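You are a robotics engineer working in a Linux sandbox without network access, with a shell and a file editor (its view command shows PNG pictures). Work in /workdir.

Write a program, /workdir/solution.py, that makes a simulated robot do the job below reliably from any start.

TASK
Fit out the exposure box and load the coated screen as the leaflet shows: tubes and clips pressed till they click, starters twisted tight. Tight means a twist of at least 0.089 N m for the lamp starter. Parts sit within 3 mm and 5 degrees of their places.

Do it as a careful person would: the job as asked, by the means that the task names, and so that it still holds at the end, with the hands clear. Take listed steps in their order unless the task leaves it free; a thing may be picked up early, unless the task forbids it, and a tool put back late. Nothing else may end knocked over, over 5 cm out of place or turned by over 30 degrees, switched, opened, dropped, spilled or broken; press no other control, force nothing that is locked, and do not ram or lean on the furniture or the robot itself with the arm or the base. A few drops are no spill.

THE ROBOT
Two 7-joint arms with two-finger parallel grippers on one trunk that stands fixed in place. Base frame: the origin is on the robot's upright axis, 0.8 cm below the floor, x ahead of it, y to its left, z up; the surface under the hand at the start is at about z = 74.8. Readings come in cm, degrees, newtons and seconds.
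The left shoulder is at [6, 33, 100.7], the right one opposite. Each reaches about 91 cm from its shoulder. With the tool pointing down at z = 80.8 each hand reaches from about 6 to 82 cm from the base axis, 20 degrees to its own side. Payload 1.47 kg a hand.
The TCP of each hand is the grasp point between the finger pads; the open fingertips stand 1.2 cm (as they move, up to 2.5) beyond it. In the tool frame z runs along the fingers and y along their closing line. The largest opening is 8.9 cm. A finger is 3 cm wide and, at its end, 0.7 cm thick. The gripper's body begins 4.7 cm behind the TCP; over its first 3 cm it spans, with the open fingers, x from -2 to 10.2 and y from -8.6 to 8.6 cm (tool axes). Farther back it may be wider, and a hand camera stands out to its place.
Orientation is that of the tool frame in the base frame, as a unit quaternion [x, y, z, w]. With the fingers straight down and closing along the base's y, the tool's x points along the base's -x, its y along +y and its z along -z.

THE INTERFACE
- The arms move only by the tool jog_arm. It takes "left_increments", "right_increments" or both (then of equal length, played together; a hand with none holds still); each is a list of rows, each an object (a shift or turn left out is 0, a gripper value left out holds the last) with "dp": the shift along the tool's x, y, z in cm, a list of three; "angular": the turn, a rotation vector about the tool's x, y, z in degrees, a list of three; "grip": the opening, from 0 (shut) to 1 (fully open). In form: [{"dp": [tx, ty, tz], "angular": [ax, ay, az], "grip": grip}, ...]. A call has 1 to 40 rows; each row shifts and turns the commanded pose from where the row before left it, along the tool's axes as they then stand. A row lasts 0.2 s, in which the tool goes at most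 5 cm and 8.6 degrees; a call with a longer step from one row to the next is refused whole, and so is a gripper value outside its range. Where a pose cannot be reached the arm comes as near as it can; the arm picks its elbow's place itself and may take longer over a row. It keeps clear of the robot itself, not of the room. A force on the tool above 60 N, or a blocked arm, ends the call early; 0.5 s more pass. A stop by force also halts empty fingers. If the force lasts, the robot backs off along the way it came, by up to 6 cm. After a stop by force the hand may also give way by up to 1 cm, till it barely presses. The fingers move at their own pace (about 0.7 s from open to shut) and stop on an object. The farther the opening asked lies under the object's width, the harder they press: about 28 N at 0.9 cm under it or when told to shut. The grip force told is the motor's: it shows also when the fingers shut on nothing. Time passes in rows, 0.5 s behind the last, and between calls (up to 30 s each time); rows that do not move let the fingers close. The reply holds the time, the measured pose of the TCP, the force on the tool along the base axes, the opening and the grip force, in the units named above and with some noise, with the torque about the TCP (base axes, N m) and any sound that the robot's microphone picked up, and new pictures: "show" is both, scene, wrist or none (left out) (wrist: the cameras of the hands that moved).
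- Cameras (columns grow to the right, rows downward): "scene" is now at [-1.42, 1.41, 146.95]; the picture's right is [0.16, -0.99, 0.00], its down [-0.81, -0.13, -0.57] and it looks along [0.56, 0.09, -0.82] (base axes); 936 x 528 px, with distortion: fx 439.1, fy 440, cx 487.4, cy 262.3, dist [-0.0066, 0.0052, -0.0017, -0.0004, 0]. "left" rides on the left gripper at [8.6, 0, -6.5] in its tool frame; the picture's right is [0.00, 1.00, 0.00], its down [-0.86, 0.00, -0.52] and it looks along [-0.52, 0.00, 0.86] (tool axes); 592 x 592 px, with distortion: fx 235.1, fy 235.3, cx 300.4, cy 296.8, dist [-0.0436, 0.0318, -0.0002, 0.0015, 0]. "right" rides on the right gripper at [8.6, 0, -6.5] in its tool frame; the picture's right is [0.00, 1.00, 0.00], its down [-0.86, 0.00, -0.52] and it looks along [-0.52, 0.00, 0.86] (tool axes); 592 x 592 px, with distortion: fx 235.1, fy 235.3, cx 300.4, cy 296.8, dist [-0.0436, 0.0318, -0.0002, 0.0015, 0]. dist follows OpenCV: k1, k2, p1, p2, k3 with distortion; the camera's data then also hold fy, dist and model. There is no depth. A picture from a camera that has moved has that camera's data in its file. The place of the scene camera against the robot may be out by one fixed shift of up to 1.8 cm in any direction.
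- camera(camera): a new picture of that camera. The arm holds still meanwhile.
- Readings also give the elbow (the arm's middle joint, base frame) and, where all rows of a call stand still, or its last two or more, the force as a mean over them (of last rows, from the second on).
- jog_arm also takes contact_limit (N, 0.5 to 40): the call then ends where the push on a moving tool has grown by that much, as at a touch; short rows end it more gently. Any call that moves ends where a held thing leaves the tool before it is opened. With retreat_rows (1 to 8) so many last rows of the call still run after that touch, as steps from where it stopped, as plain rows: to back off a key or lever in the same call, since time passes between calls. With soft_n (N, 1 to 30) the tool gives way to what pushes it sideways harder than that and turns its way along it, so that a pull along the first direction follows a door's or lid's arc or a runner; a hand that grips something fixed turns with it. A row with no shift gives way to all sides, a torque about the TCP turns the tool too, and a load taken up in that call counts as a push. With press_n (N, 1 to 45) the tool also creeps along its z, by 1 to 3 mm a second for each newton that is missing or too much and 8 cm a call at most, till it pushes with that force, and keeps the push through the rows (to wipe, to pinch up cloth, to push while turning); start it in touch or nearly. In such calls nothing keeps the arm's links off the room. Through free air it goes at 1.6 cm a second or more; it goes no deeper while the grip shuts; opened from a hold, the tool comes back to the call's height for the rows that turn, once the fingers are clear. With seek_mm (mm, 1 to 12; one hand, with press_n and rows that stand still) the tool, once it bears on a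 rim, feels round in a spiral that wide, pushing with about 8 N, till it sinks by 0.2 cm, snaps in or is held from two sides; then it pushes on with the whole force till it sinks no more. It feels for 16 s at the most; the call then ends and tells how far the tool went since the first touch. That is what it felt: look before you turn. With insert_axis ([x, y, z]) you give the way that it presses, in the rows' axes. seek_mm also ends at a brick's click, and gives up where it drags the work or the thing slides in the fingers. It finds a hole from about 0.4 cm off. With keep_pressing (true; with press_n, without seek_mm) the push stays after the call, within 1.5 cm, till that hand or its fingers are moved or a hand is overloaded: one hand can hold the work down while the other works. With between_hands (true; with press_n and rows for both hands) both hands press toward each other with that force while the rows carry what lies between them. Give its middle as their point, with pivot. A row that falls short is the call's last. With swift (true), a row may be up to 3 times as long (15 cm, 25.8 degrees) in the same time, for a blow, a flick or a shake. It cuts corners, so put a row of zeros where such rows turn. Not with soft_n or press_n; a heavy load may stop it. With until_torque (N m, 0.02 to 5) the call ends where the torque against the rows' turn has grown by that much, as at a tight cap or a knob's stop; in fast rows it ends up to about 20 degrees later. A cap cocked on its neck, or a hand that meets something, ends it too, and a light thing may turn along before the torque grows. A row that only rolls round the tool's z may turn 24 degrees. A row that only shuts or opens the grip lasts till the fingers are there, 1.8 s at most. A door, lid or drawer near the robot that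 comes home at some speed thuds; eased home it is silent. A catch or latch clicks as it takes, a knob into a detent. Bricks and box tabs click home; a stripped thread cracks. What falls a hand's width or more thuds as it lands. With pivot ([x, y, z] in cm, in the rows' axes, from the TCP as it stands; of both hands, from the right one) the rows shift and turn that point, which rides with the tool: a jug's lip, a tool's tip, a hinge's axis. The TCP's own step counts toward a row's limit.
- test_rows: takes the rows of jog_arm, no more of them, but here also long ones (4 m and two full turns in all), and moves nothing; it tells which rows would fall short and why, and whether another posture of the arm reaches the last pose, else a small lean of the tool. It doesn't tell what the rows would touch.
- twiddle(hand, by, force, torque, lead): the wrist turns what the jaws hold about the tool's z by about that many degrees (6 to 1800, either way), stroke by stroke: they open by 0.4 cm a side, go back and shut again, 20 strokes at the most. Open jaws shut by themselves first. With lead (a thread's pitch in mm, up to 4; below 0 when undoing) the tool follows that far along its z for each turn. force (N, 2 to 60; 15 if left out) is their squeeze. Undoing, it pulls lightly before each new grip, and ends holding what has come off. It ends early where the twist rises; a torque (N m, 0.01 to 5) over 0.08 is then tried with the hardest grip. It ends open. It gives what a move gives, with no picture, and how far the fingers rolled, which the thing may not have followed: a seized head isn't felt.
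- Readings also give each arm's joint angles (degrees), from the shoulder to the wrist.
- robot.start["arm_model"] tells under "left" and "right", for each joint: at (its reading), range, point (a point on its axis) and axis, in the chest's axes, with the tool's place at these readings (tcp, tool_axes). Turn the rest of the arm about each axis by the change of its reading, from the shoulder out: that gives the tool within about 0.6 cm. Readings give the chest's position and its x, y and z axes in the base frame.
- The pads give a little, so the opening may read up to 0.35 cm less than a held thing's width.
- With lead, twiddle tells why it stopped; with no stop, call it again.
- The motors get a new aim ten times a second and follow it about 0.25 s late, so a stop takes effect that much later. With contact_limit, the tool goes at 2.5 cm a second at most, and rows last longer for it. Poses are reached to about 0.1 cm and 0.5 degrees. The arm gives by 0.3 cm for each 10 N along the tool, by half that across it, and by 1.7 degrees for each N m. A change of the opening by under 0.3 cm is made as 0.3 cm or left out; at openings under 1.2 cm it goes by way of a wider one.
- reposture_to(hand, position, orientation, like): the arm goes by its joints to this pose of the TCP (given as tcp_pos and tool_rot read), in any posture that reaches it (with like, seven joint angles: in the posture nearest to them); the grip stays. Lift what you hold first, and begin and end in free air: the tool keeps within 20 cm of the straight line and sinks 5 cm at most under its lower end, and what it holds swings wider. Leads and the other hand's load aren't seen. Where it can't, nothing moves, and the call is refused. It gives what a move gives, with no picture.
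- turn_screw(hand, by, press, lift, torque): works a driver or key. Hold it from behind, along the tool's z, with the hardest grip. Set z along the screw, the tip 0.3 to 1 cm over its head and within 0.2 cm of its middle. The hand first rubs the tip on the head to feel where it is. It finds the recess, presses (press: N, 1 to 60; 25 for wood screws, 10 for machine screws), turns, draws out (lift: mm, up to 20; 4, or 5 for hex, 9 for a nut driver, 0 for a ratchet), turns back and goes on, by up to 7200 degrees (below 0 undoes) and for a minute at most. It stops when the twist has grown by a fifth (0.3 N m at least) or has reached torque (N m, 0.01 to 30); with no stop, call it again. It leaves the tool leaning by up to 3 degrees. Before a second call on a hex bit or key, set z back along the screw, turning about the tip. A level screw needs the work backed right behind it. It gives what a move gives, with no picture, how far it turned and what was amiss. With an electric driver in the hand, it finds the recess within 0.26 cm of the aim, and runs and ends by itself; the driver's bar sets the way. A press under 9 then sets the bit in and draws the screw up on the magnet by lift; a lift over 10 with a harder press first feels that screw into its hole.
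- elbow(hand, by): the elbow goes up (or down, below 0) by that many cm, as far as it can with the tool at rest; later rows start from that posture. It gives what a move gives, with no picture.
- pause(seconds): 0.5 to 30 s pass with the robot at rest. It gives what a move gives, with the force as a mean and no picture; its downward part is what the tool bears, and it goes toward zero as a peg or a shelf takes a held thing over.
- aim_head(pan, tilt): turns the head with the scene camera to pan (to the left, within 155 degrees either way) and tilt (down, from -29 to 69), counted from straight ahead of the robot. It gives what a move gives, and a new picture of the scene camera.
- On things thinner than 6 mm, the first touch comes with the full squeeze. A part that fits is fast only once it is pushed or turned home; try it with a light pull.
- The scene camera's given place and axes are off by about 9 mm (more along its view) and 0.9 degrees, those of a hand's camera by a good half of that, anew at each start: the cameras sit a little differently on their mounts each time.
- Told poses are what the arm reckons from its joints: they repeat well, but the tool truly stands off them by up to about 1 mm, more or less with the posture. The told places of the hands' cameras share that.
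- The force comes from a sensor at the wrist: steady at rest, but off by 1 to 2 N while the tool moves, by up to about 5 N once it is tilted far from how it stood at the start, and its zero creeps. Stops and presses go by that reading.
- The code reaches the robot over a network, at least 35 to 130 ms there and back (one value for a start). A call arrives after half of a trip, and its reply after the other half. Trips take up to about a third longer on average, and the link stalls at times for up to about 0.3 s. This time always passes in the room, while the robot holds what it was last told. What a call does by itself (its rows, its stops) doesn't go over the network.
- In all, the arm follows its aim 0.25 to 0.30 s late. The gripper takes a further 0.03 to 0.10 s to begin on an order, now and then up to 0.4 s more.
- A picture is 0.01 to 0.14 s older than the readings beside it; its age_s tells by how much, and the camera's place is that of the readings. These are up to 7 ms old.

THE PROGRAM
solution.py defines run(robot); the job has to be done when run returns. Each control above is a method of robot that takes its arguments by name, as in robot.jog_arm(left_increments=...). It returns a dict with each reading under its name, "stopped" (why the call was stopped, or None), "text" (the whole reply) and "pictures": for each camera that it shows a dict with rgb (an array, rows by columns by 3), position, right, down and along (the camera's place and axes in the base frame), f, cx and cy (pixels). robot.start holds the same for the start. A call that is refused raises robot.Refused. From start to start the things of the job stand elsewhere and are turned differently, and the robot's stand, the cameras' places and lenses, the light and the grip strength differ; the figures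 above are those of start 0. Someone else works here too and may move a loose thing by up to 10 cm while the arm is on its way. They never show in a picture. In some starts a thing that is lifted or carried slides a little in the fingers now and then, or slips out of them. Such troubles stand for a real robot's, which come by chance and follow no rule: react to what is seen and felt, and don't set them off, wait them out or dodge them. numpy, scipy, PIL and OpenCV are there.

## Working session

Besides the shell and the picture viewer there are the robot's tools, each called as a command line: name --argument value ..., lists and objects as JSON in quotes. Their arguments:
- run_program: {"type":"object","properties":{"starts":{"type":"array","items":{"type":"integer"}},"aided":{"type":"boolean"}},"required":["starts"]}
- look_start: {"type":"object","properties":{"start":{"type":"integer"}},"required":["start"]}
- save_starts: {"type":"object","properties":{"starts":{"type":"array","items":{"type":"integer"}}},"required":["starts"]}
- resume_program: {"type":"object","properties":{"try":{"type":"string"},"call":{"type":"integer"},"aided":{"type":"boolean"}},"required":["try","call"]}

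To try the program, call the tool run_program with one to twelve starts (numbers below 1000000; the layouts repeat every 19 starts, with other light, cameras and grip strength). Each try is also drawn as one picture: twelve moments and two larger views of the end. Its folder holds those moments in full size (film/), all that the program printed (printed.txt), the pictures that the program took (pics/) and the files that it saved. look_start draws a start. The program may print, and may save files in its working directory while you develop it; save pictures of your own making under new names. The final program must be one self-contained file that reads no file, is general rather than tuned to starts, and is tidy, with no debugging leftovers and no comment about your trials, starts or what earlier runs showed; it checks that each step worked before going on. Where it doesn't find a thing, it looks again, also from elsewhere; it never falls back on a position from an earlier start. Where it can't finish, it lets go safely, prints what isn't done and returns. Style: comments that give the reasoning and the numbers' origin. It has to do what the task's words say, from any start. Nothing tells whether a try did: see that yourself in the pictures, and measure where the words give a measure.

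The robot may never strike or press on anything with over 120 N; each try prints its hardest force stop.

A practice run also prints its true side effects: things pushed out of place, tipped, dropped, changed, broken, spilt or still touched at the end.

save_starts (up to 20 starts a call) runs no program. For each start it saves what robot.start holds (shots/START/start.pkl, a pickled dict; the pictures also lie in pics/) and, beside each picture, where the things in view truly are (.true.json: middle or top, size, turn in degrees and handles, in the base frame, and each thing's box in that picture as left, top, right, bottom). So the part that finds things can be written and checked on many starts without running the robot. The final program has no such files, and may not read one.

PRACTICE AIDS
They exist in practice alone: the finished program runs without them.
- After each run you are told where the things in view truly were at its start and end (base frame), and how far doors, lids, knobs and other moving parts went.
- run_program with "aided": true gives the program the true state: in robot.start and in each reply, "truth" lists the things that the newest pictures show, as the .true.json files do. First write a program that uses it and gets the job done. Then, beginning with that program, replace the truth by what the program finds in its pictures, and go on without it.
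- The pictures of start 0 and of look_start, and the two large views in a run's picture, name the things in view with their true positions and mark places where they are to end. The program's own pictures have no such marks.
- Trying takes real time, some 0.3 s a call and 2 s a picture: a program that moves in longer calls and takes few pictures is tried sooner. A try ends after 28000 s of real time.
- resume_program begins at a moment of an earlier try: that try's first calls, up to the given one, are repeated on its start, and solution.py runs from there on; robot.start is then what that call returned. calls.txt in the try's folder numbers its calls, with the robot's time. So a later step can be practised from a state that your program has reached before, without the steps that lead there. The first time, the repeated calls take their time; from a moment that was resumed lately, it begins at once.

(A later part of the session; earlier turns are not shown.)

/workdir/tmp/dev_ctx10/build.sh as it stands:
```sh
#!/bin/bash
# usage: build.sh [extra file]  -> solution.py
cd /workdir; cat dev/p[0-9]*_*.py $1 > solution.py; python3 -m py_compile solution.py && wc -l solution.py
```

View /workdir/runs/049_start143/film.png

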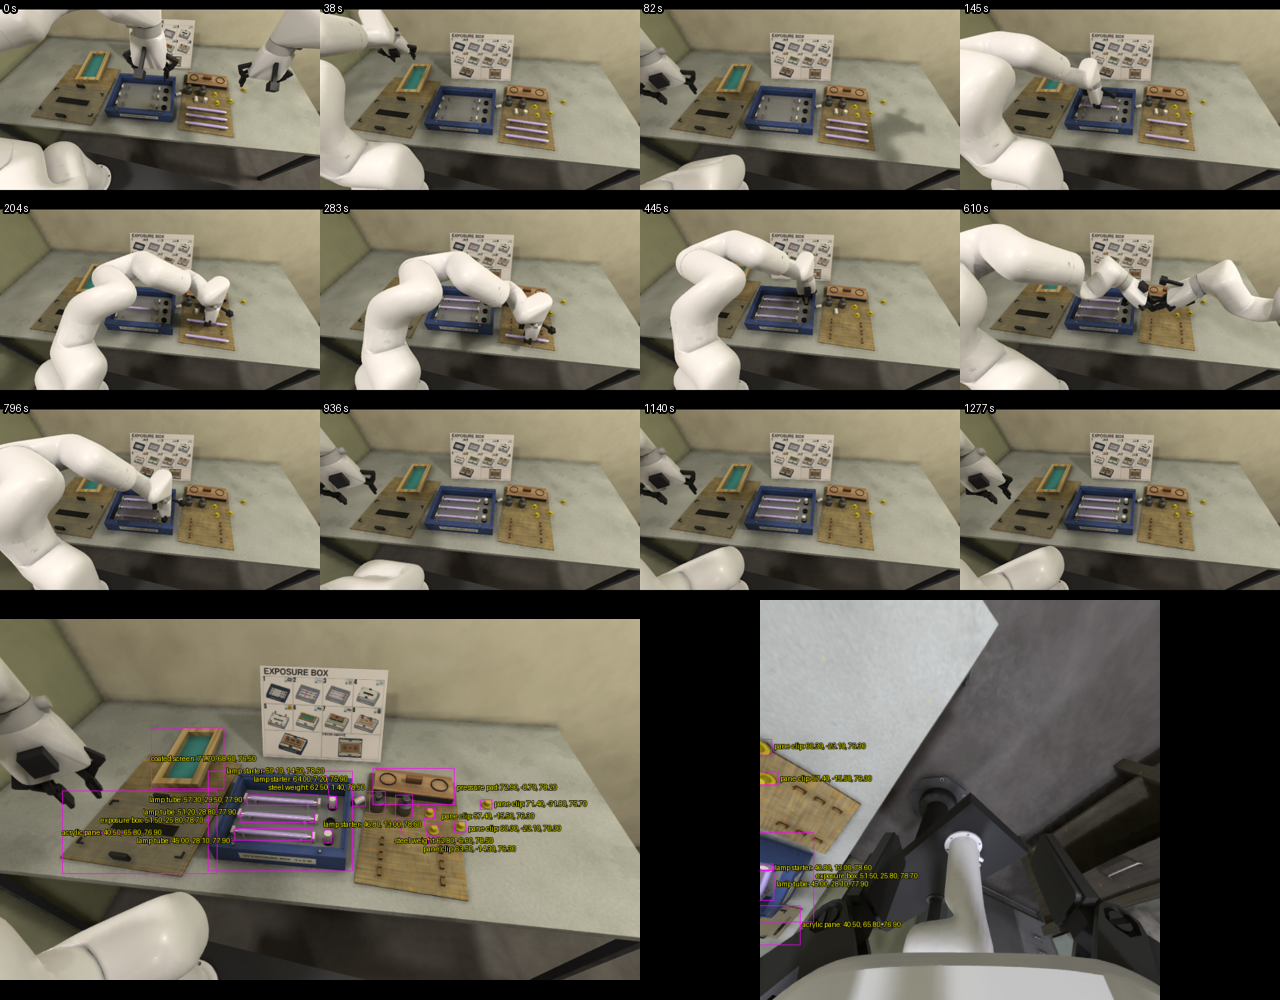

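```bash
cd /workdir; export OMP_NUM_THREADS=1 OPENBLAS_NUM_THREADS=1; cat dev/sheet.py; cat dev/p2_models.py; cat tmp/t135.py; grep -n "def mounts_of" -A25 dev/lib.py
```

```text
"""sheet.py folder first last [cols size] -> tmp/a.png of the pics numbered first..last"""
import sys,glob,os,json,cv2,numpy as np
d,a,b=sys.argv[1],int(sys.argv[2]),int(sys.argv[3]); cols=int(sys.argv[4]) if len(sys.argv)>4 else 5; sz=int(sys.argv[5]) if len(sys.argv)>5 else 300
F=sorted((int(os.path.basename(f).split('_')[0]),f) for f in glob.glob(d+'/pics/*.png')); I=[]
for n,f in F:
    if a<=n<=b:
        im=cv2.resize(cv2.imread(f),(sz,sz),interpolation=cv2.INTER_AREA); j=json.load(open(f[:-3]+'json'))
        cv2.putText(im,'%s %s'%(os.path.basename(f)[:-4],np.round(j['position']).astype(int)),(3,14),0,.45,(0,255,255),1); I.append(im)
I+=[I[0]*0]*(-len(I)%cols)
cv2.imwrite('/workdir/tmp/a.png',np.vstack([np.hstack(I[k:k+cols]) for k in range(0,len(I),cols)]))


# ---------------------------------------------------------------- the parts
# All sizes are in cm, as measured on the parts with the hands' cameras and fingers.

# Paints, the more telling ones last. HIDES only covers things and CLEAR is seen through.
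# SHINY may look lighter or darker than what is behind it.
CLEAR, HIDES, UNKNOWN, PLAIN, WOOD, WHITE, SHINY, STEEL, BLACK, LILAC, BLUE, GREEN, YELLOW = range(-2, 11)
BOARD = 0.6  # the parts are laid out on boards this thick, or beside them on the bench
SIDES = (-1, 1)
END_FOR_END = Pose(R=turn([180, 0, 0]))
CAMERA = vec(8.6, 0, -6.5)  # a hand's camera in the tool frame
PINCH = vec(0, 0, 1.5)  # where the pads bear on a part, in the tool frame: 1 cm behind the shut fingertips


def both(half, middle=0.0):
    return middle - half, middle + half


def frame(paint, outer, inner, z):
    """Four bars round an opening; outer and inner are half sizes."""
    return [bar for k in SIDES for bar in (Block(paint, both(outer[0]), (k * inner[1], k * outer[1]), z),
                                           Block(paint, (k * inner[0], k * outer[0]), both(inner[1]), z))]


def tip_length(width):
    """How far the fingertips stand beyond the TCP. Links of 5.5 cm give the stated 1.2 (open) to 2.5 cm."""
    return float(np.sqrt(5.5 ** 2 - (width / 2 - 0.9) ** 2) - 3.0)


def gripper(width, pads=HIDES):
    """The gripper's body, pads and links in the tool frame, from the robot's data and its camera's view of them."""
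    tip = tip_length(width)
    solids = [Block(HIDES, both(2.2), both(5.2), (-16, -5.0))]
    for side in SIDES:
        for paint, half, y, z in ((pads, 1.5, (0.04, 0.78), (-3.8, -0.12)), (HIDES, 1.3, (0.7, 1.3), (-3.9, -0.8)),
                                  (HIDES, 1.55, (0.2, 1.6), (-5.0, -3.7)), (HIDES, 1.6, (0.2, 2.1), (-7.5, -3.9)),
                                  (HIDES, 0.8, (1.0, 4.15), (-9.5, -4.4))):
            solids.append(Block(paint, both(half), side * (width / 2 + vec(*y)), tip + vec(*z)))
    return solids


@functools.lru_cache(None)
def hand_cloud(width):
    """Points all over the hand: the gripper, its camera and stalk, its motor and the wrist."""
    return Thing(gripper(width) + [
        Block(HIDES, (6.0, 10.6), both(2.3), (-9.0, -4.7)), Block(HIDES, (2.0, 10.6), both(1.0), (-17.0, -9.0)),
        Block(HIDES, (-5.5, 3.8), both(5.2), (-18.0, -8.0)), Drum(HIDES, 5.5, (-32.0, -18.0))], Pose()).cloud


@functools.lru_cache(None)
def jaw_cloud(width):
    """Points all through the gap between the pads, where nothing but the part itself may be pinched."""
    return Block(HIDES, both(1.6), both(2), tip_length(width) + vec(-2.5, -0.3)).cloud() * [1, width / 4 + 0.15, 1]


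class Hold:
    """A way to hold a part: the tool's pose in the part's frame, the width between the pads, the planner's cost."""

    def __init__(self, tool, width, cost):
        self.tool, self.width, self.cost = tool, width, cost


def pinch(point, width, yaw=0.0, lean=0.0, cost=0.0, level=Pose()):
    """The hold whose fingers reach down to `point`, which is given in the frame `level`.

    Leaning fingers pinch nearer to their low corner, 1.5 cm off their middle, which covers more of the part."""
    R = aimed(point, yaw, (0, lean)).R
    off = -np.clip(lean / 25, -0.8, 0.8)
    tip = vec(*point) + UP * (1.5 - abs(off)) * np.sin(np.radians(abs(lean)))
    return Hold(level @ Pose(tip - R @ vec(off, 0, tip_length(width)), R), width, cost)


class Kind:
    """A sort of thing.

    rests: its poses on a level surface. period: the turn about its z after which it looks the
    same (0 if it is round). cell: the grid it is searched on, about half its smallest plain
    feature. seats: where it belongs, in the frame of its base. lead: how far above its seat it
    first comes between its guides. sought: shapes for the search to look for instead of its outline."""

    def __init__(self, name, solids, period, cell, rests=(Pose(),), base=None, seats=(), lead=0.0, holds=(),
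                 sought=()):
        self.name, self.solids, self.period, self.cell, self.rests = name, solids, period, cell, rests
        self.base, self.seats, self.lead, self.holds = base, seats, lead, holds
        self.sought = [[solid] for solid in sought] or [solids]
        self.size = self.at(Pose()).hull.half.max()  # half its length

    def at(self, pose):
        return Thing(self.solids, pose, self)

    def twins(self, pose, either_end=False):
        """The poses in which it looks just as in this one."""
        if not self.period and abs(pose.axis[2]) < 0.99:  # a round thing's x is counted from straight down
            pose = pose @ flat(yaw=heading(-UP @ pose.R))
        ends = [pose, pose @ END_FOR_END] if either_end else [pose]
        return [end @ flat(yaw=yaw) for end in ends for yaw in range(0, 360, self.period or 15)]


# The box's frame: on the bench under its middle, x toward the end with the sockets.
LANES = (-6.2, 0.0, 6.2)
STUDS = [(j * 11.0, k * 13.1) for j in SIDES for k in SIDES]
BOX = Kind("exposure box", [
    Block(PLAIN, both(15.8), both(11.0), (0, 1.6)),
    *frame(BLUE, (17.5, 14.0), (17.0, 12.2), (0, 6.7)), *frame(BLUE, (17.0, 12.2), (15.8, 11.0), (1.6, 6.15)),
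    *(Drum(WHITE, 0.33, (6.7, 7.8), stud) for stud in STUDS),
    *(Drum(BLACK, 1.44, (1.6, 2.6), (12.2, y)) for y in LANES),
    *(Block(HIDES, both(0.4, x), both(1.1, y), (1.6, top))
      for y in LANES for x, top in ((8.2, 4.2), (-14.2, 4.2), (5.0, 3.1), (-11.0, 3.1)))], 360, 1.0)

# An A3 sheet that leans back and faces the reader within 45 degrees; a thing to keep clear of.
LEAFLET = Kind("leaflet", [Block(WHITE, (0, 30.5), both(21.0), (-0.3, 0))], 90, 1.0,
               rests=[Pose([0, 0, 0.3], turn([0, -60, 0]))])

# A tube waits in cradles, with its axis 1.3 cm over the board. Leaning holds are for seats at the end of the reach.
TUBE = Kind("lamp tube", [Drum(LILAC, 0.78, both(9.6)), Drum(PLAIN, 0.7, both(10.6))], 0, 0.5,
            rests=[lying([0, 0, 1.3])], base=BOX, seats=[lying([-3.0, y, 3.1]) for y in LANES], lead=1.9,
            holds=[pinch((0, 0, low), 1.6, 0, lean, cost, lying().inv())
                   for low, cost in ((-0.9, 0), (-0.5, 1)) for lean in (0, 15, 30)])

# A starter's z points from its foot to its top. It goes into its socket held from above.
STARTER = Kind("lamp starter", [Drum(SHINY, 1.07, both(1.68)), Drum(SHINY, 0.95, both(1.8))], 0, 0.35,
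               sought=[Drum(WHITE, 1.07, both(1.8))], rests=[flat([0, 0, 1.8]), lying([0, 0, 1.07])],
               base=BOX, seats=[flat([12.2, y, 3.9]) for y in LANES], lead=0.5,
               holds=[pinch((0, 0, 0.2), 2.1, 0, lean) for lean in (0, 12, 24, 33)])
# One that lies is taken across its foot half, which leaves the top half free for the other hand.
CROSSWISE = pinch((-1.5, 0, -0.8), 2.1, level=lying().inv())
# Where that hold has no room, it is first fetched out: by its sides or its ends, with the hand off to one side.
FETCHING = [pinch(flat(yaw=yaw)([k * off, 0, -0.85]), width, yaw, k * lean, off + yaw / 180, lying().inv())
            for width, yaw in ((2.1, 0), (3.6, 90)) for k in SIDES
            for off, lean in ((0.2, 0), (1.1, 0), (0.4, 15), (1.7, 15), (0.4, 30), (1.2, 30))]

# The sheet itself is all but invisible. What shows is its black film strip, its two tabs and its four corner marks.
PANE = Kind("acrylic pane", [
    Block(PLAIN, both(16.8), both(12.0), (0, 0.5)), Block(BLACK, both(9.77), both(1.9), (0.5, 0.52)),
    *(Block(BLACK, both(2.45), both(0.6, k * 10.6), (0.5, 3.1)) for k in SIDES),
    *(Block(BLACK, j * vec(*x), k * vec(*y), (0.5, 0.85)) for j in SIDES for k in SIDES
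      for x, y in (((15.15, 15.65), (6.0, 8.15)), ((13.5, 15.15), (7.65, 8.15))))], 180, 0.6,
    base=BOX, seats=[flat([0, 0, 6.2])], lead=0.8,
    holds=[pinch((0, 10.6, 0.65), 1.2, yaw, lean) for yaw in (0, 180) for lean in (0, 15, 30)])
HINGE = vec(0, -12.0, 1.3)  # a little above the edge far from the held tab, so that this draws back from the box's wall


def tipped(degrees, slide=0.0):
    """The pane tipped up like a lid. To save reach, its far edge may slide after the hand, in cm a degree."""
    return Pose().nudged(vec(0, slide * max(degrees - 10, 0), 0, degrees, 0, 0), HINGE)


def bar_holds(places, along, cost, per_degree):
    """Holds on a bar of the screen: the first place is its middle, the others cost more, and so does lean."""
    return [pinch((x, y, 0.5), 2.5, along + back, lean, cost + per_degree * lean + norm(vec(x, y) - places[0]) ** 2 / 8)
            for x, y in places for back in (0, 180) for lean in (0, 15, 30, 42)]


LONG_BAR, SHORT_BAR = [(x, 6.25) for x in (0, 7, -7)], [(13.75, y) for y in (0, 2.4, -2.4)]
# The screen may prise the fingers open, unless they hold the middle of a long bar and cover it squarely.
SCREEN = Kind("coated screen", [Block(GREEN, both(12.5), both(5.0), (0, 0.1)),
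                                *frame(WOOD, (15.0, 7.5), (12.5, 5.0), (0, 2.2))], 180, 0.8,
              base=PANE, seats=[flat([0, 0, 0.5])], lead=0.6,
              holds=bar_holds(LONG_BAR, 0, 0, 0.17) + bar_holds(SHORT_BAR, 90, 8, 0.17))
# Where that is out of reach, it is first dragged nearer by a short bar, while its other end stays down.
DRAGGING = bar_holds(SHORT_BAR, 90, 0, 0)


def swung(degrees, raised=0.0):
    """The screen turned about its far end, and tipped up about it."""
    return Pose([-15, 0, 0], turn([0, 0, degrees]) @ turn([0, -raised, 0])) @ Pose([15, 0, 0])


# Foam under a wooden plate, with a handle and two rings. At 9.5 cm it is too wide to take but by the handle.
PAD = Kind("pressure pad", [
    Block(BLACK, both(12.25), both(4.75), (0, 2.65)), Block(WOOD, both(12.25), both(4.75), (2.65, 3.0)),
    Block(WOOD, both(2.5), both(0.8), (3.0, 5.6)),
    *(Drum(BLACK, 2.72, (3.0, 3.3), (k * 8.0, 0), bore=2.33) for k in SIDES)], 180, 0.4,
    base=SCREEN, seats=[flat([0, 0, 0.17])], lead=2.1,
    holds=[pinch((0, 0, 3.5), width, yaw, lean, cost)
           for width, yaw, cost in ((1.6, 0, 0), (5.0, 90, 1)) for lean in (0, 15, 28, 40, 52)])

# A flange under a knob, with a hole from below for the stud.
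CLIP = Kind("pane clip", [Drum(YELLOW, 1.57, (0.04, 0.3)), Drum(YELLOW, 0.85, (0.3, 1.86))], 0, 0.4,
            base=BOX, seats=[flat([*stud, 6.72]) for stud in STUDS], lead=1.1,
            holds=[pinch((0, 0, 0.5), 1.8, 0, lean) for lean in (0, 12, 24, 36, -12, -24)])

WEIGHT = Kind("steel weight", [Drum(STEEL, 2.2, (0, 3.7)), Drum(SHINY, 2.17, (3.7, 3.8)), Drum(STEEL, 0.6, (3.8, 5.0)),
                               Drum(SHINY, 1.2, (5.05, 6.0)), Drum(SHINY, 1.0, (6.0, 6.2))], 0, 0.45,
              # It is about as grey as the bench; what stands out is light tops over a dark side.
              sought=[Drum(STEEL, 2.5, (0, 1.0)), Drum(WHITE, 2.2, (3.7, 3.8)), Drum(WHITE, 1.15, (6.15, 6.25))],
              rests=[Pose(), lying([-3.1, 0, 2.2])],
              base=PAD, seats=[flat([k * 8.0, 0, 3.0]) for k in SIDES], lead=0.35,
              # By its knob. If it has fallen over, by its body: with a lean that turns the other way as
              # it is righted, or from above, to be laid down pointing a handier way first.
              holds=[*(pinch((0, 0, 4.25), 2.4, 0, lean) for lean in (0, 12, 24, 36, -12)),
                     *(pinch((0, 0, 0.8), 4.4, 0, k * lean, 1) for k in SIDES for lean in (30, 45, 58)),
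                     *(pinch((2, 0, -1.2), 4.4, yaw, lean, 2, lying().inv()) for yaw in (0, 180) for lean in (0, 25))])

ORDER = (TUBE, STARTER, PANE, CLIP, SCREEN, PAD, WEIGHT)  # the steps of the leaflet

# The two cradles and the piece of board under a tube that waits, in a level frame at the tube's middle.
RACK = [Block(CLEAR, both(9.0), both(3.0), (-1.9, -1.3)),
        *(Block(CLEAR, both(0.7, k * 7.3), both(1.4), (-1.3, 0.0)) for k in SIDES)]
# The robot's own trunk and shoulders, which a carried part must not sweep into.
TRUNK = [Drum(CLEAR, 16.0, (0, 150)), Block(CLEAR, (-5, 14), both(42), (84, 112))]
import sys; sys.path.insert(0,'/workdir/dev')
from setup_dry import *
_,B0,M=mounts_of('048_start135',(63.0,26.4,78.7),170)
J,B,P=setup(2); leaf=[f for f in B.fixtures if f.kind is LEAFLET]; B.__init__(); B.box=B0.box; B.fixtures+=leaf
def V(ns): return [loadview(g[:-4],M[g[:-4].split('_')[-1]]) for n in ns for g in glob.glob('/workdir/data/048_start135/pics/%03d_*.png'%n)]
def tell(): print([(p.kind.name[-4:],p.pose.p.round(1).tolist(),round(angle_between(p.pose.axis,UP))) for p in B.loose if p.kind in(CLIP,WEIGHT,PAD)])
B.review(V([7,10,12,15,18,21,23,28,33,36,39,41,44,46])); B.note_spots(); tell()
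for k in ORDER[:3]:
    ps=[p for p in B.loose if p.kind is k]; B.loose=[p for p in B.loose if p.kind is not k]
    for x,p in zip(k.seats,ps): p.pose=B.base(k).pose@x; B.fitted[x]=p
near=lambda q:min((p for p in B.loose if p.kind is CLIP),key=lambda p:norm(p.pose.p[:2]-q))
def fitclip(q,at):
    p=near(q); B.loose.remove(p); s=min(CLIP.seats,key=lambda s:norm(B.box.pose(s.p)[:2]-at)); p.pose=B.box.pose@s; B.fitted[s]=p
fitclip((63,-30),(49.8,15.3)); B.forget(near((56.9,-12.2)))
B.review(V([513,516,519]),[0.42,1.5,3,7],area=[both(15.6,56.9),both(15.6,-12.2)],tumbled=True); tell()
for p,s in sorted(B.tried,key=lambda r:-r[1])[:9]: print(p.p,round(angle_between(p.axis,UP)),round(s,2),"gap %.2f"%B.gap(p(CLIP.at(p).cloud)))
W=V([513,516,519]); print("known",[round(fit(p,W,B.things(p),LOOSE)[1],2) for p in B.loose if p.kind is CLIP]); c=CLIP.at(flat([59.7,-7.3,75.4])); q,s=fit(c,W,B.things(),LOOSE,(12,8,6,3,2,2)); print(q.p,s); tile([cv2.getRectSubPix(show(v,[c.at(q)],B.things(),k=4),(400,400),tuple(4*v.project(q.p))) for v in W],3); sys.exit()
for p in [p for p in B.loose if p.kind is CLIP]: print(p.pose.p,[(a.side,round(angle_between(h.tool.axis,-UP)),round(o.cost,1)) for (a,h),o in P.takes(p,p.pose,True).items()])
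for s in B.empty_seats(CLIP): print('seat',B.box.pose(s.p),[(a.side,round(angle_between(h.tool.axis,-UP)),round(o.cost,1)) for (a,h),o in P.puts(CLIP,s).items()])
try: m=P.next_move(CLIP); print(m.cost,m.part.pose.p,m.seat and m.seat.p)
except Trouble as e: print(e)
122:def mounts_of(run,box_c,box_yaw):
123-    """calibrate both cameras from an unaided run's survey pictures (first 7 of each hand)"""
124-    d=_d+'/../data/'+run; fs=sorted((g[:-4] for g in glob.glob(d+'/pics/*.png') if '/000_' not in g and 'scene' not in g),key=lambda g:int(os.path.basename(g).split('_')[0]))[:14]
125-    M={'left':Mount(),'right':Mount()}; J=Job.__new__(Job); J.bench=B=Bench(); B.box=BOX.at(flat(vec(*box_c)-BOX.at(Pose()).hull.middle,box_yaw)); sigma=(2,2,2,FIXED,FIXED,3)
126-    for side in dict.fromkeys(f.split('_')[-1] for f in fs):
127-        V=[loadview(f,M[side]) for f in fs if f.endswith(side)]
128-        class A: mount=M[side]
129-        A.side=side; J.calibrate(A,[v for v in V if v.sees(B.box.pose.p,[])],sigma); sigma=(0.05,0.05,0.03,FIXED,FIXED,0.1)
130-    return J,B,M
```

```bash
cd /workdir; python3 dev/sheet.py data/049_start143 243 533 6 330; sed -n 240,262p runs/049_start143/calls.txt | cut -c1-150
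```

```text
240 429.2 s jog_arm
241 430.0 s jog_arm
242 431.2 s jog_arm
243 432.0 s jog_arm
244 432.8 s jog_arm
245 434.0 s jog_arm
246 435.2 s jog_arm
247 436.4 s jog_arm
248 437.7 s jog_arm
249 438.9 s jog_arm
250 444.9 s jog_arm
251 445.9 s jog_arm
252 447.1 s jog_arm
253 448.3 s jog_arm
254 449.5 s jog_arm
255 450.7 s jog_arm
256 452.1 s jog_arm
257 453.4 s jog_arm
258 454.6 s jog_arm
259 455.8 s jog_arm
260 457.0 s jog_arm
261 458.2 s jog_arm
262 459.4 s jog_arm
```

View /workdir/tmp/a.png

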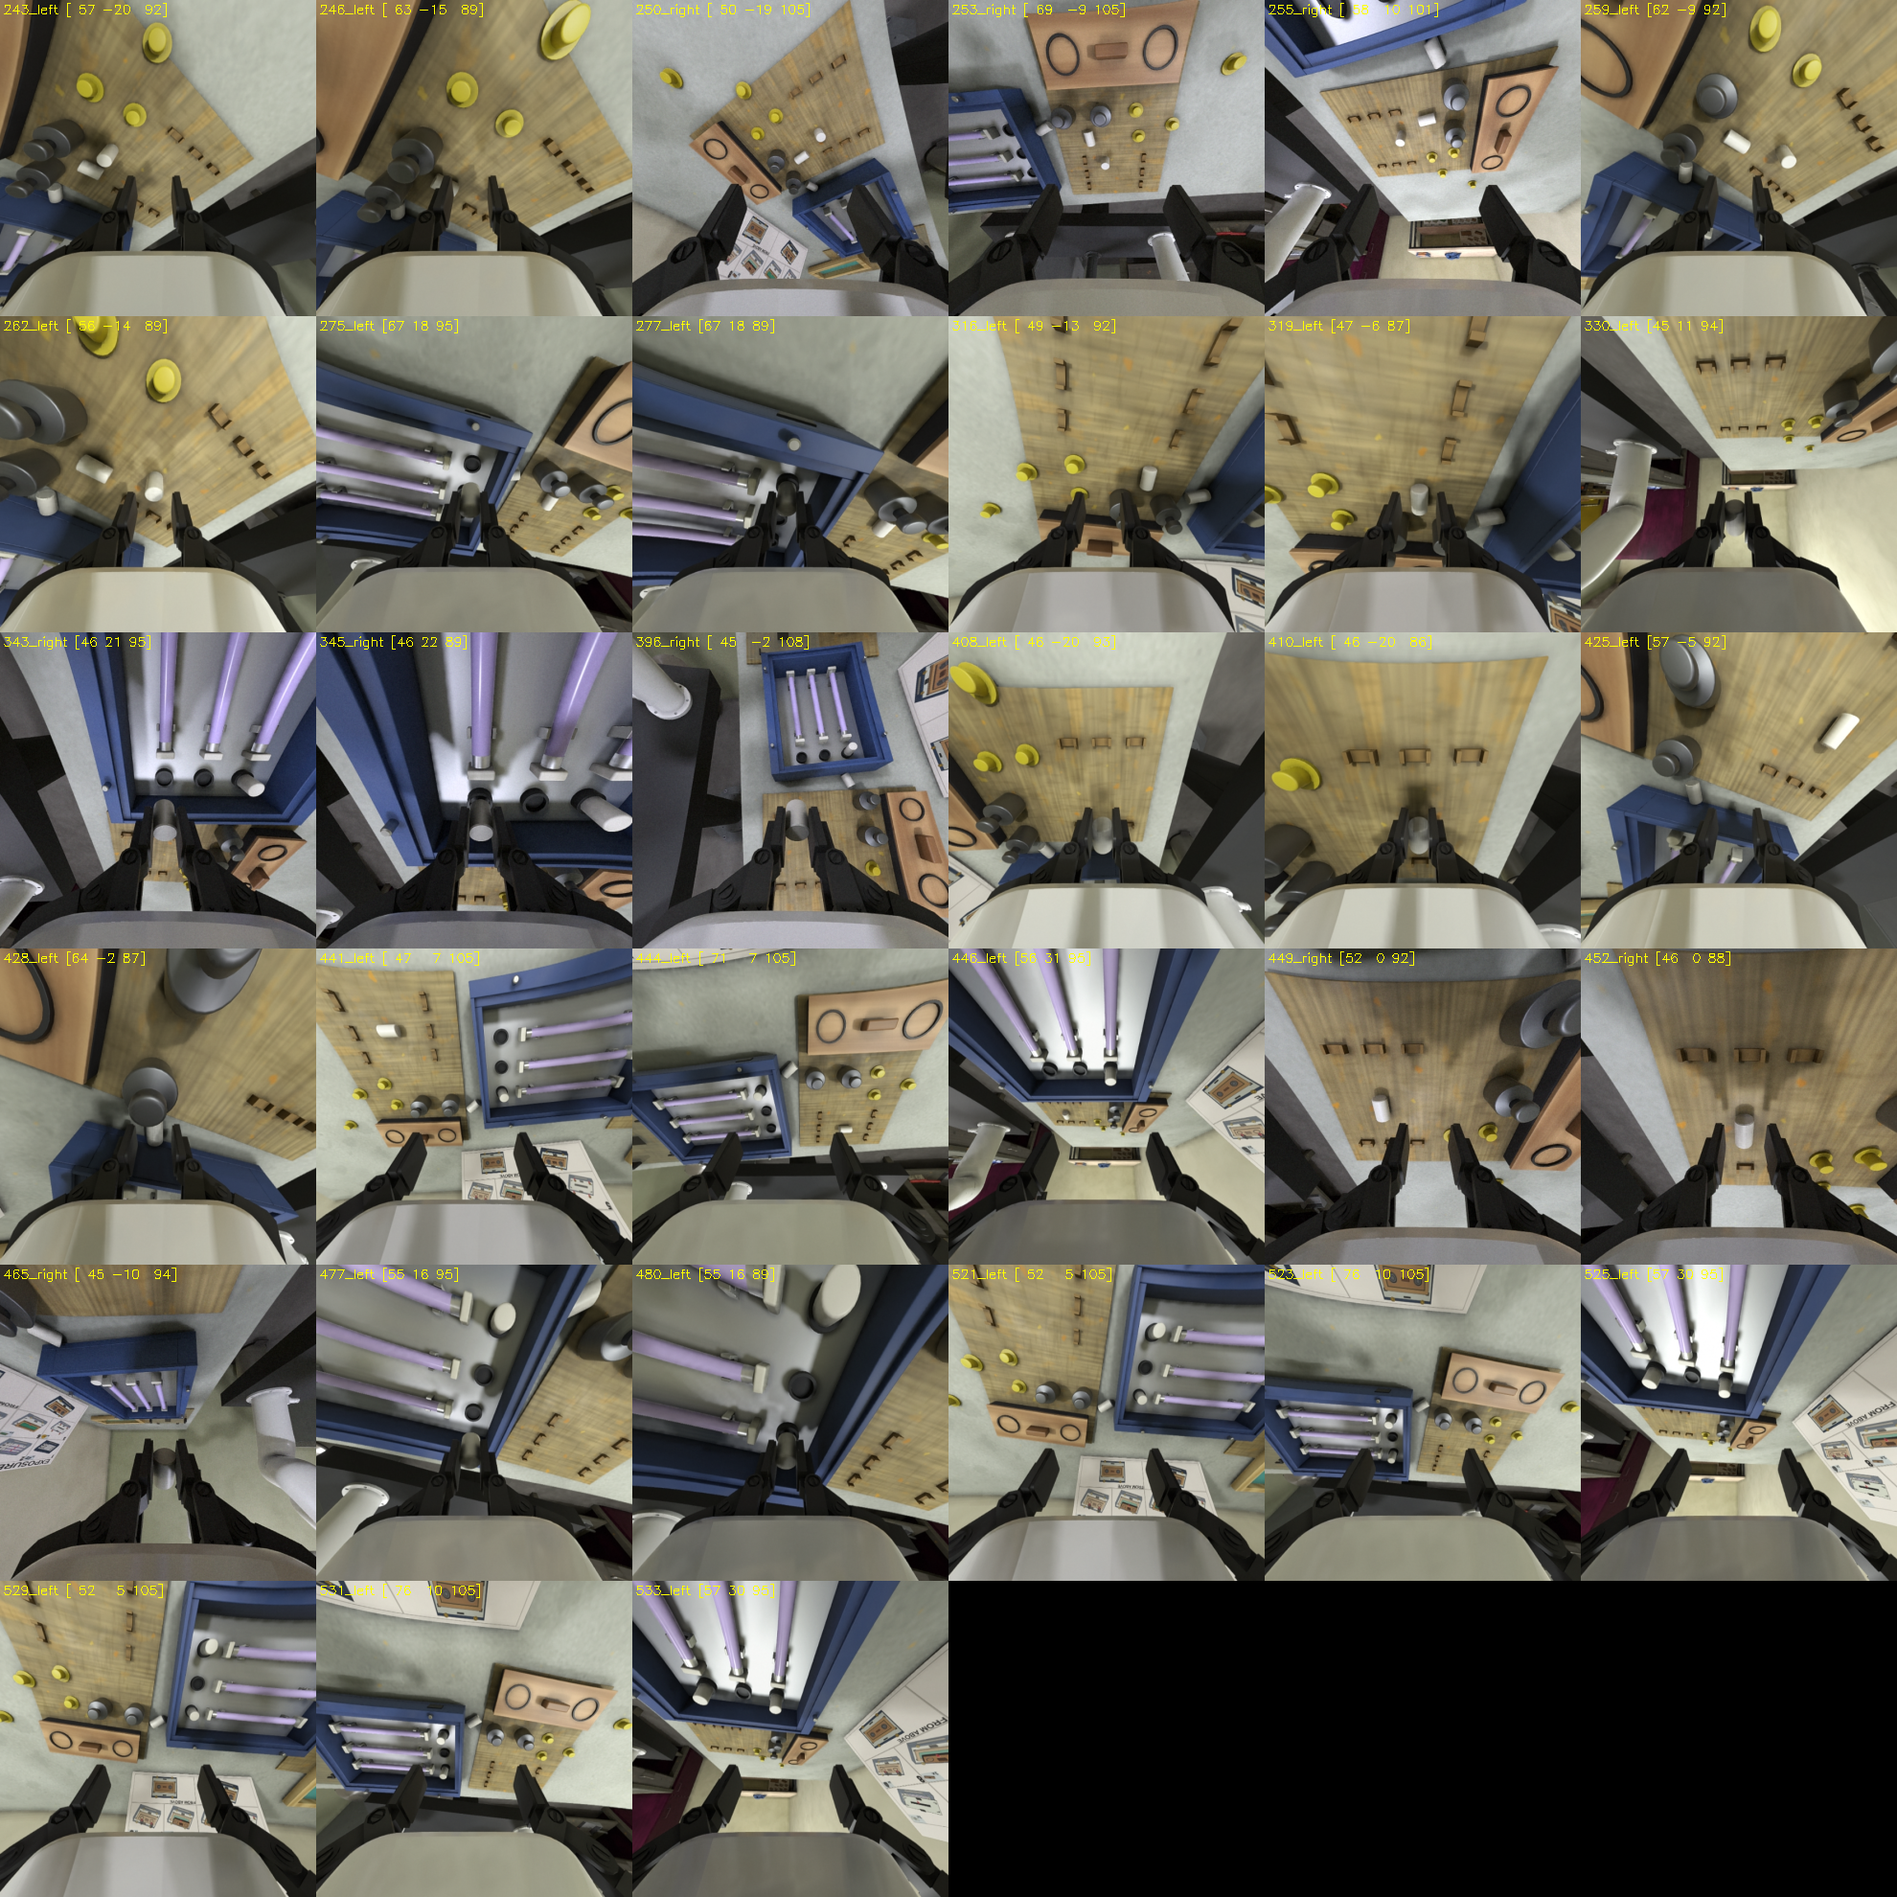

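```bash
cd /workdir; export OMP_NUM_THREADS=1 OPENBLAS_NUM_THREADS=1; cat dev/setup_dry.py; cat dev/mc.py; cat dev/build.sh; head -20 dev/lib.py; sed -n 420,445p runs/049_start143/calls.txt | cut -c1-150
```

```text
"""planner dry run on the true layouts: no vision, no physics"""
import sys,time; sys.path.insert(0,'/workdir/dev')
from lib import *
class Rb: Refused = KeyboardInterrupt
def truth(s):
    T={}
    for c in ('scene','left','right'):
        for t in json.load(open(f'/workdir/shots/{s}/pics/000_{c}.true.json'))['things']: T[t['name'],tuple(t['centre'])]=t
    return list(T.values())
def setup(s):
    r=Rb(); r.start=pickle.load(open(f'/workdir/shots/{s}/start.pkl','rb')); J=Job(r); B=J.bench; P=J.planner; t0=time.time()
    T=truth(s); B.box=from_truth(T[0]); B.loose=[from_truth(t) for t in T[1:]]
    for p in B.loose:
        if p.kind is not TUBE and p.kind is not STARTER: p.pose.p[2]=max(p.pose.p[2],B.level)
    yw=[heading(p.pose.axis) for p in B.loose if p.kind is TUBE][0]+90
    F=flat(B.box.pose.p,yw); ext=F.local(B.box.pose(B.box.cloud))[:,0].max()
    B.fixtures.append(LEAFLET.at(F@flat([ext+8,0,0])@LEAFLET.rests[0])); B.note_spots()
    for a in J.arms: a.pose=J.rest_pose(a)
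    return J,B,P
"""mc.py KIND n layouts... : move a part of that kind by 8 cm in n directions; is there a plan?"""
import sys; sys.path.insert(0,'/workdir/dev')
from setup_dry import *
kind=eval(sys.argv[1]); N=int(sys.argv[2]); rng=np.random.default_rng(0); tot=bad=0
for s in map(int,sys.argv[3:]):
    J,B,P=setup(s)
    for k in ORDER[:ORDER.index(kind)]:
        B.loose=[p for p in B.loose if p.kind is not k]
        for x in k.seats: B.fitted[x]=k.at(B.base(k).pose@x)
    parts=[p for p in B.loose if p.kind is kind]; rest=[p for p in B.loose if p.kind is not kind]; out=[]
    for n in range(N):
        p=parts[rng.integers(len(parts))]; q=kind.at(p.pose.moved(flat(yaw=360*n/N)([8,0,0])))
        B.loose=rest+[q]
        if B.gap(q.pose(q.cloud),q)<0.3: out.append('-'); continue
        tot+=1
        try: m=P.next_move(kind); out.append('%.0f'%m.cost)
        except Trouble: bad+=1; out.append('X%.0f'%min(norm((q.pose.p-a.shoulder)[:2]) for a in J.arms))
    print(s,' '.join(out),flush=True)
print(kind.name,bad,tot)
#!/bin/bash
# usage: build.sh [extra file]  -> solution.py ; without extra file = final (DEV lines stripped)
cd /workdir
if [ -n "$1" ]; then cat dev/p[0-9]*_*.py $@ > solution.py; else cat dev/p[0-9]*_*.py | grep -v '#DEV' > solution.py; fi
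python3 -m py_compile solution.py && wc -l solution.py
import os,glob,json,pickle
_d=os.path.dirname(os.path.abspath(__file__))
def source(upto=99): return ''.join(open(f).read() for f in sorted(glob.glob(_d+'/p[0-9]*_*.py')) if int(os.path.basename(f)[1])<=upto)
exec(compile(source(),'all_src','exec'))
from tools import grid
np.set_printoptions(linewidth=200,precision=2,suppress=True)
TC=Pose([8.6,0,-6.5],np.array([[0,1,0],[-0.8557,0,-0.5175],[-0.5175,0,0.8557]]).T)
def loadview(path,mount=None,width=8.88):
    d=json.load(open(path+'.json')); d['rgb']=cv2.imread(path+'.png')[...,::-1]
    v=View(d,mount); v.rgb=d['rgb']
    if 'scene' not in path:
        v.tool=v.told@TC.inv(); v.hand=[Thing(gripper(width,BLACK if width>8 else HIDES),v.tool)]
    return v
def draw(view,things,others=(),k=2,crop=None,flip=True):
    im=cv2.resize(view.rgb[...,::-1].astype(np.uint8),None,fx=k,fy=k,interpolation=cv2.INTER_CUBIC)
    for t in things:
        l,n,p=outline(t,view,[o for o in list(others)+list(things) if o is not t])
        for q in view.project(t.pose(l)): cv2.circle(im,(int(round((q[0]+0.5)*k-0.5)),int(round((q[1]+0.5)*k-0.5))),1,(0,0,255),-1)
    if crop:
        c=view.project(things[0].pose(things[0].hull.middle))*k; im=cv2.getRectSubPix(im,(crop,crop),(float(c[0]),float(c[1])))
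420 733.5 s jog_arm
421 736.8 s jog_arm
422 737.5 s jog_arm
423 738.4 s jog_arm
424 740.1 s jog_arm
425 741.4 s jog_arm
426 742.4 s jog_arm
427 744.0 s jog_arm
428 749.0 s jog_arm
429 750.1 s elbow
430 754.6 s jog_arm
431 755.4 s jog_arm
432 758.8 s jog_arm
433 759.6 s jog_arm
434 760.8 s jog_arm
435 761.8 s jog_arm
436 762.6 s jog_arm
437 763.8 s jog_arm
438 765.0 s jog_arm
439 766.2 s jog_arm
440 767.4 s jog_arm
441 768.6 s jog_arm
442 769.8 s jog_arm
443 771.0 s jog_arm
444 772.3 s jog_arm
445 773.5 s jog_arm
```

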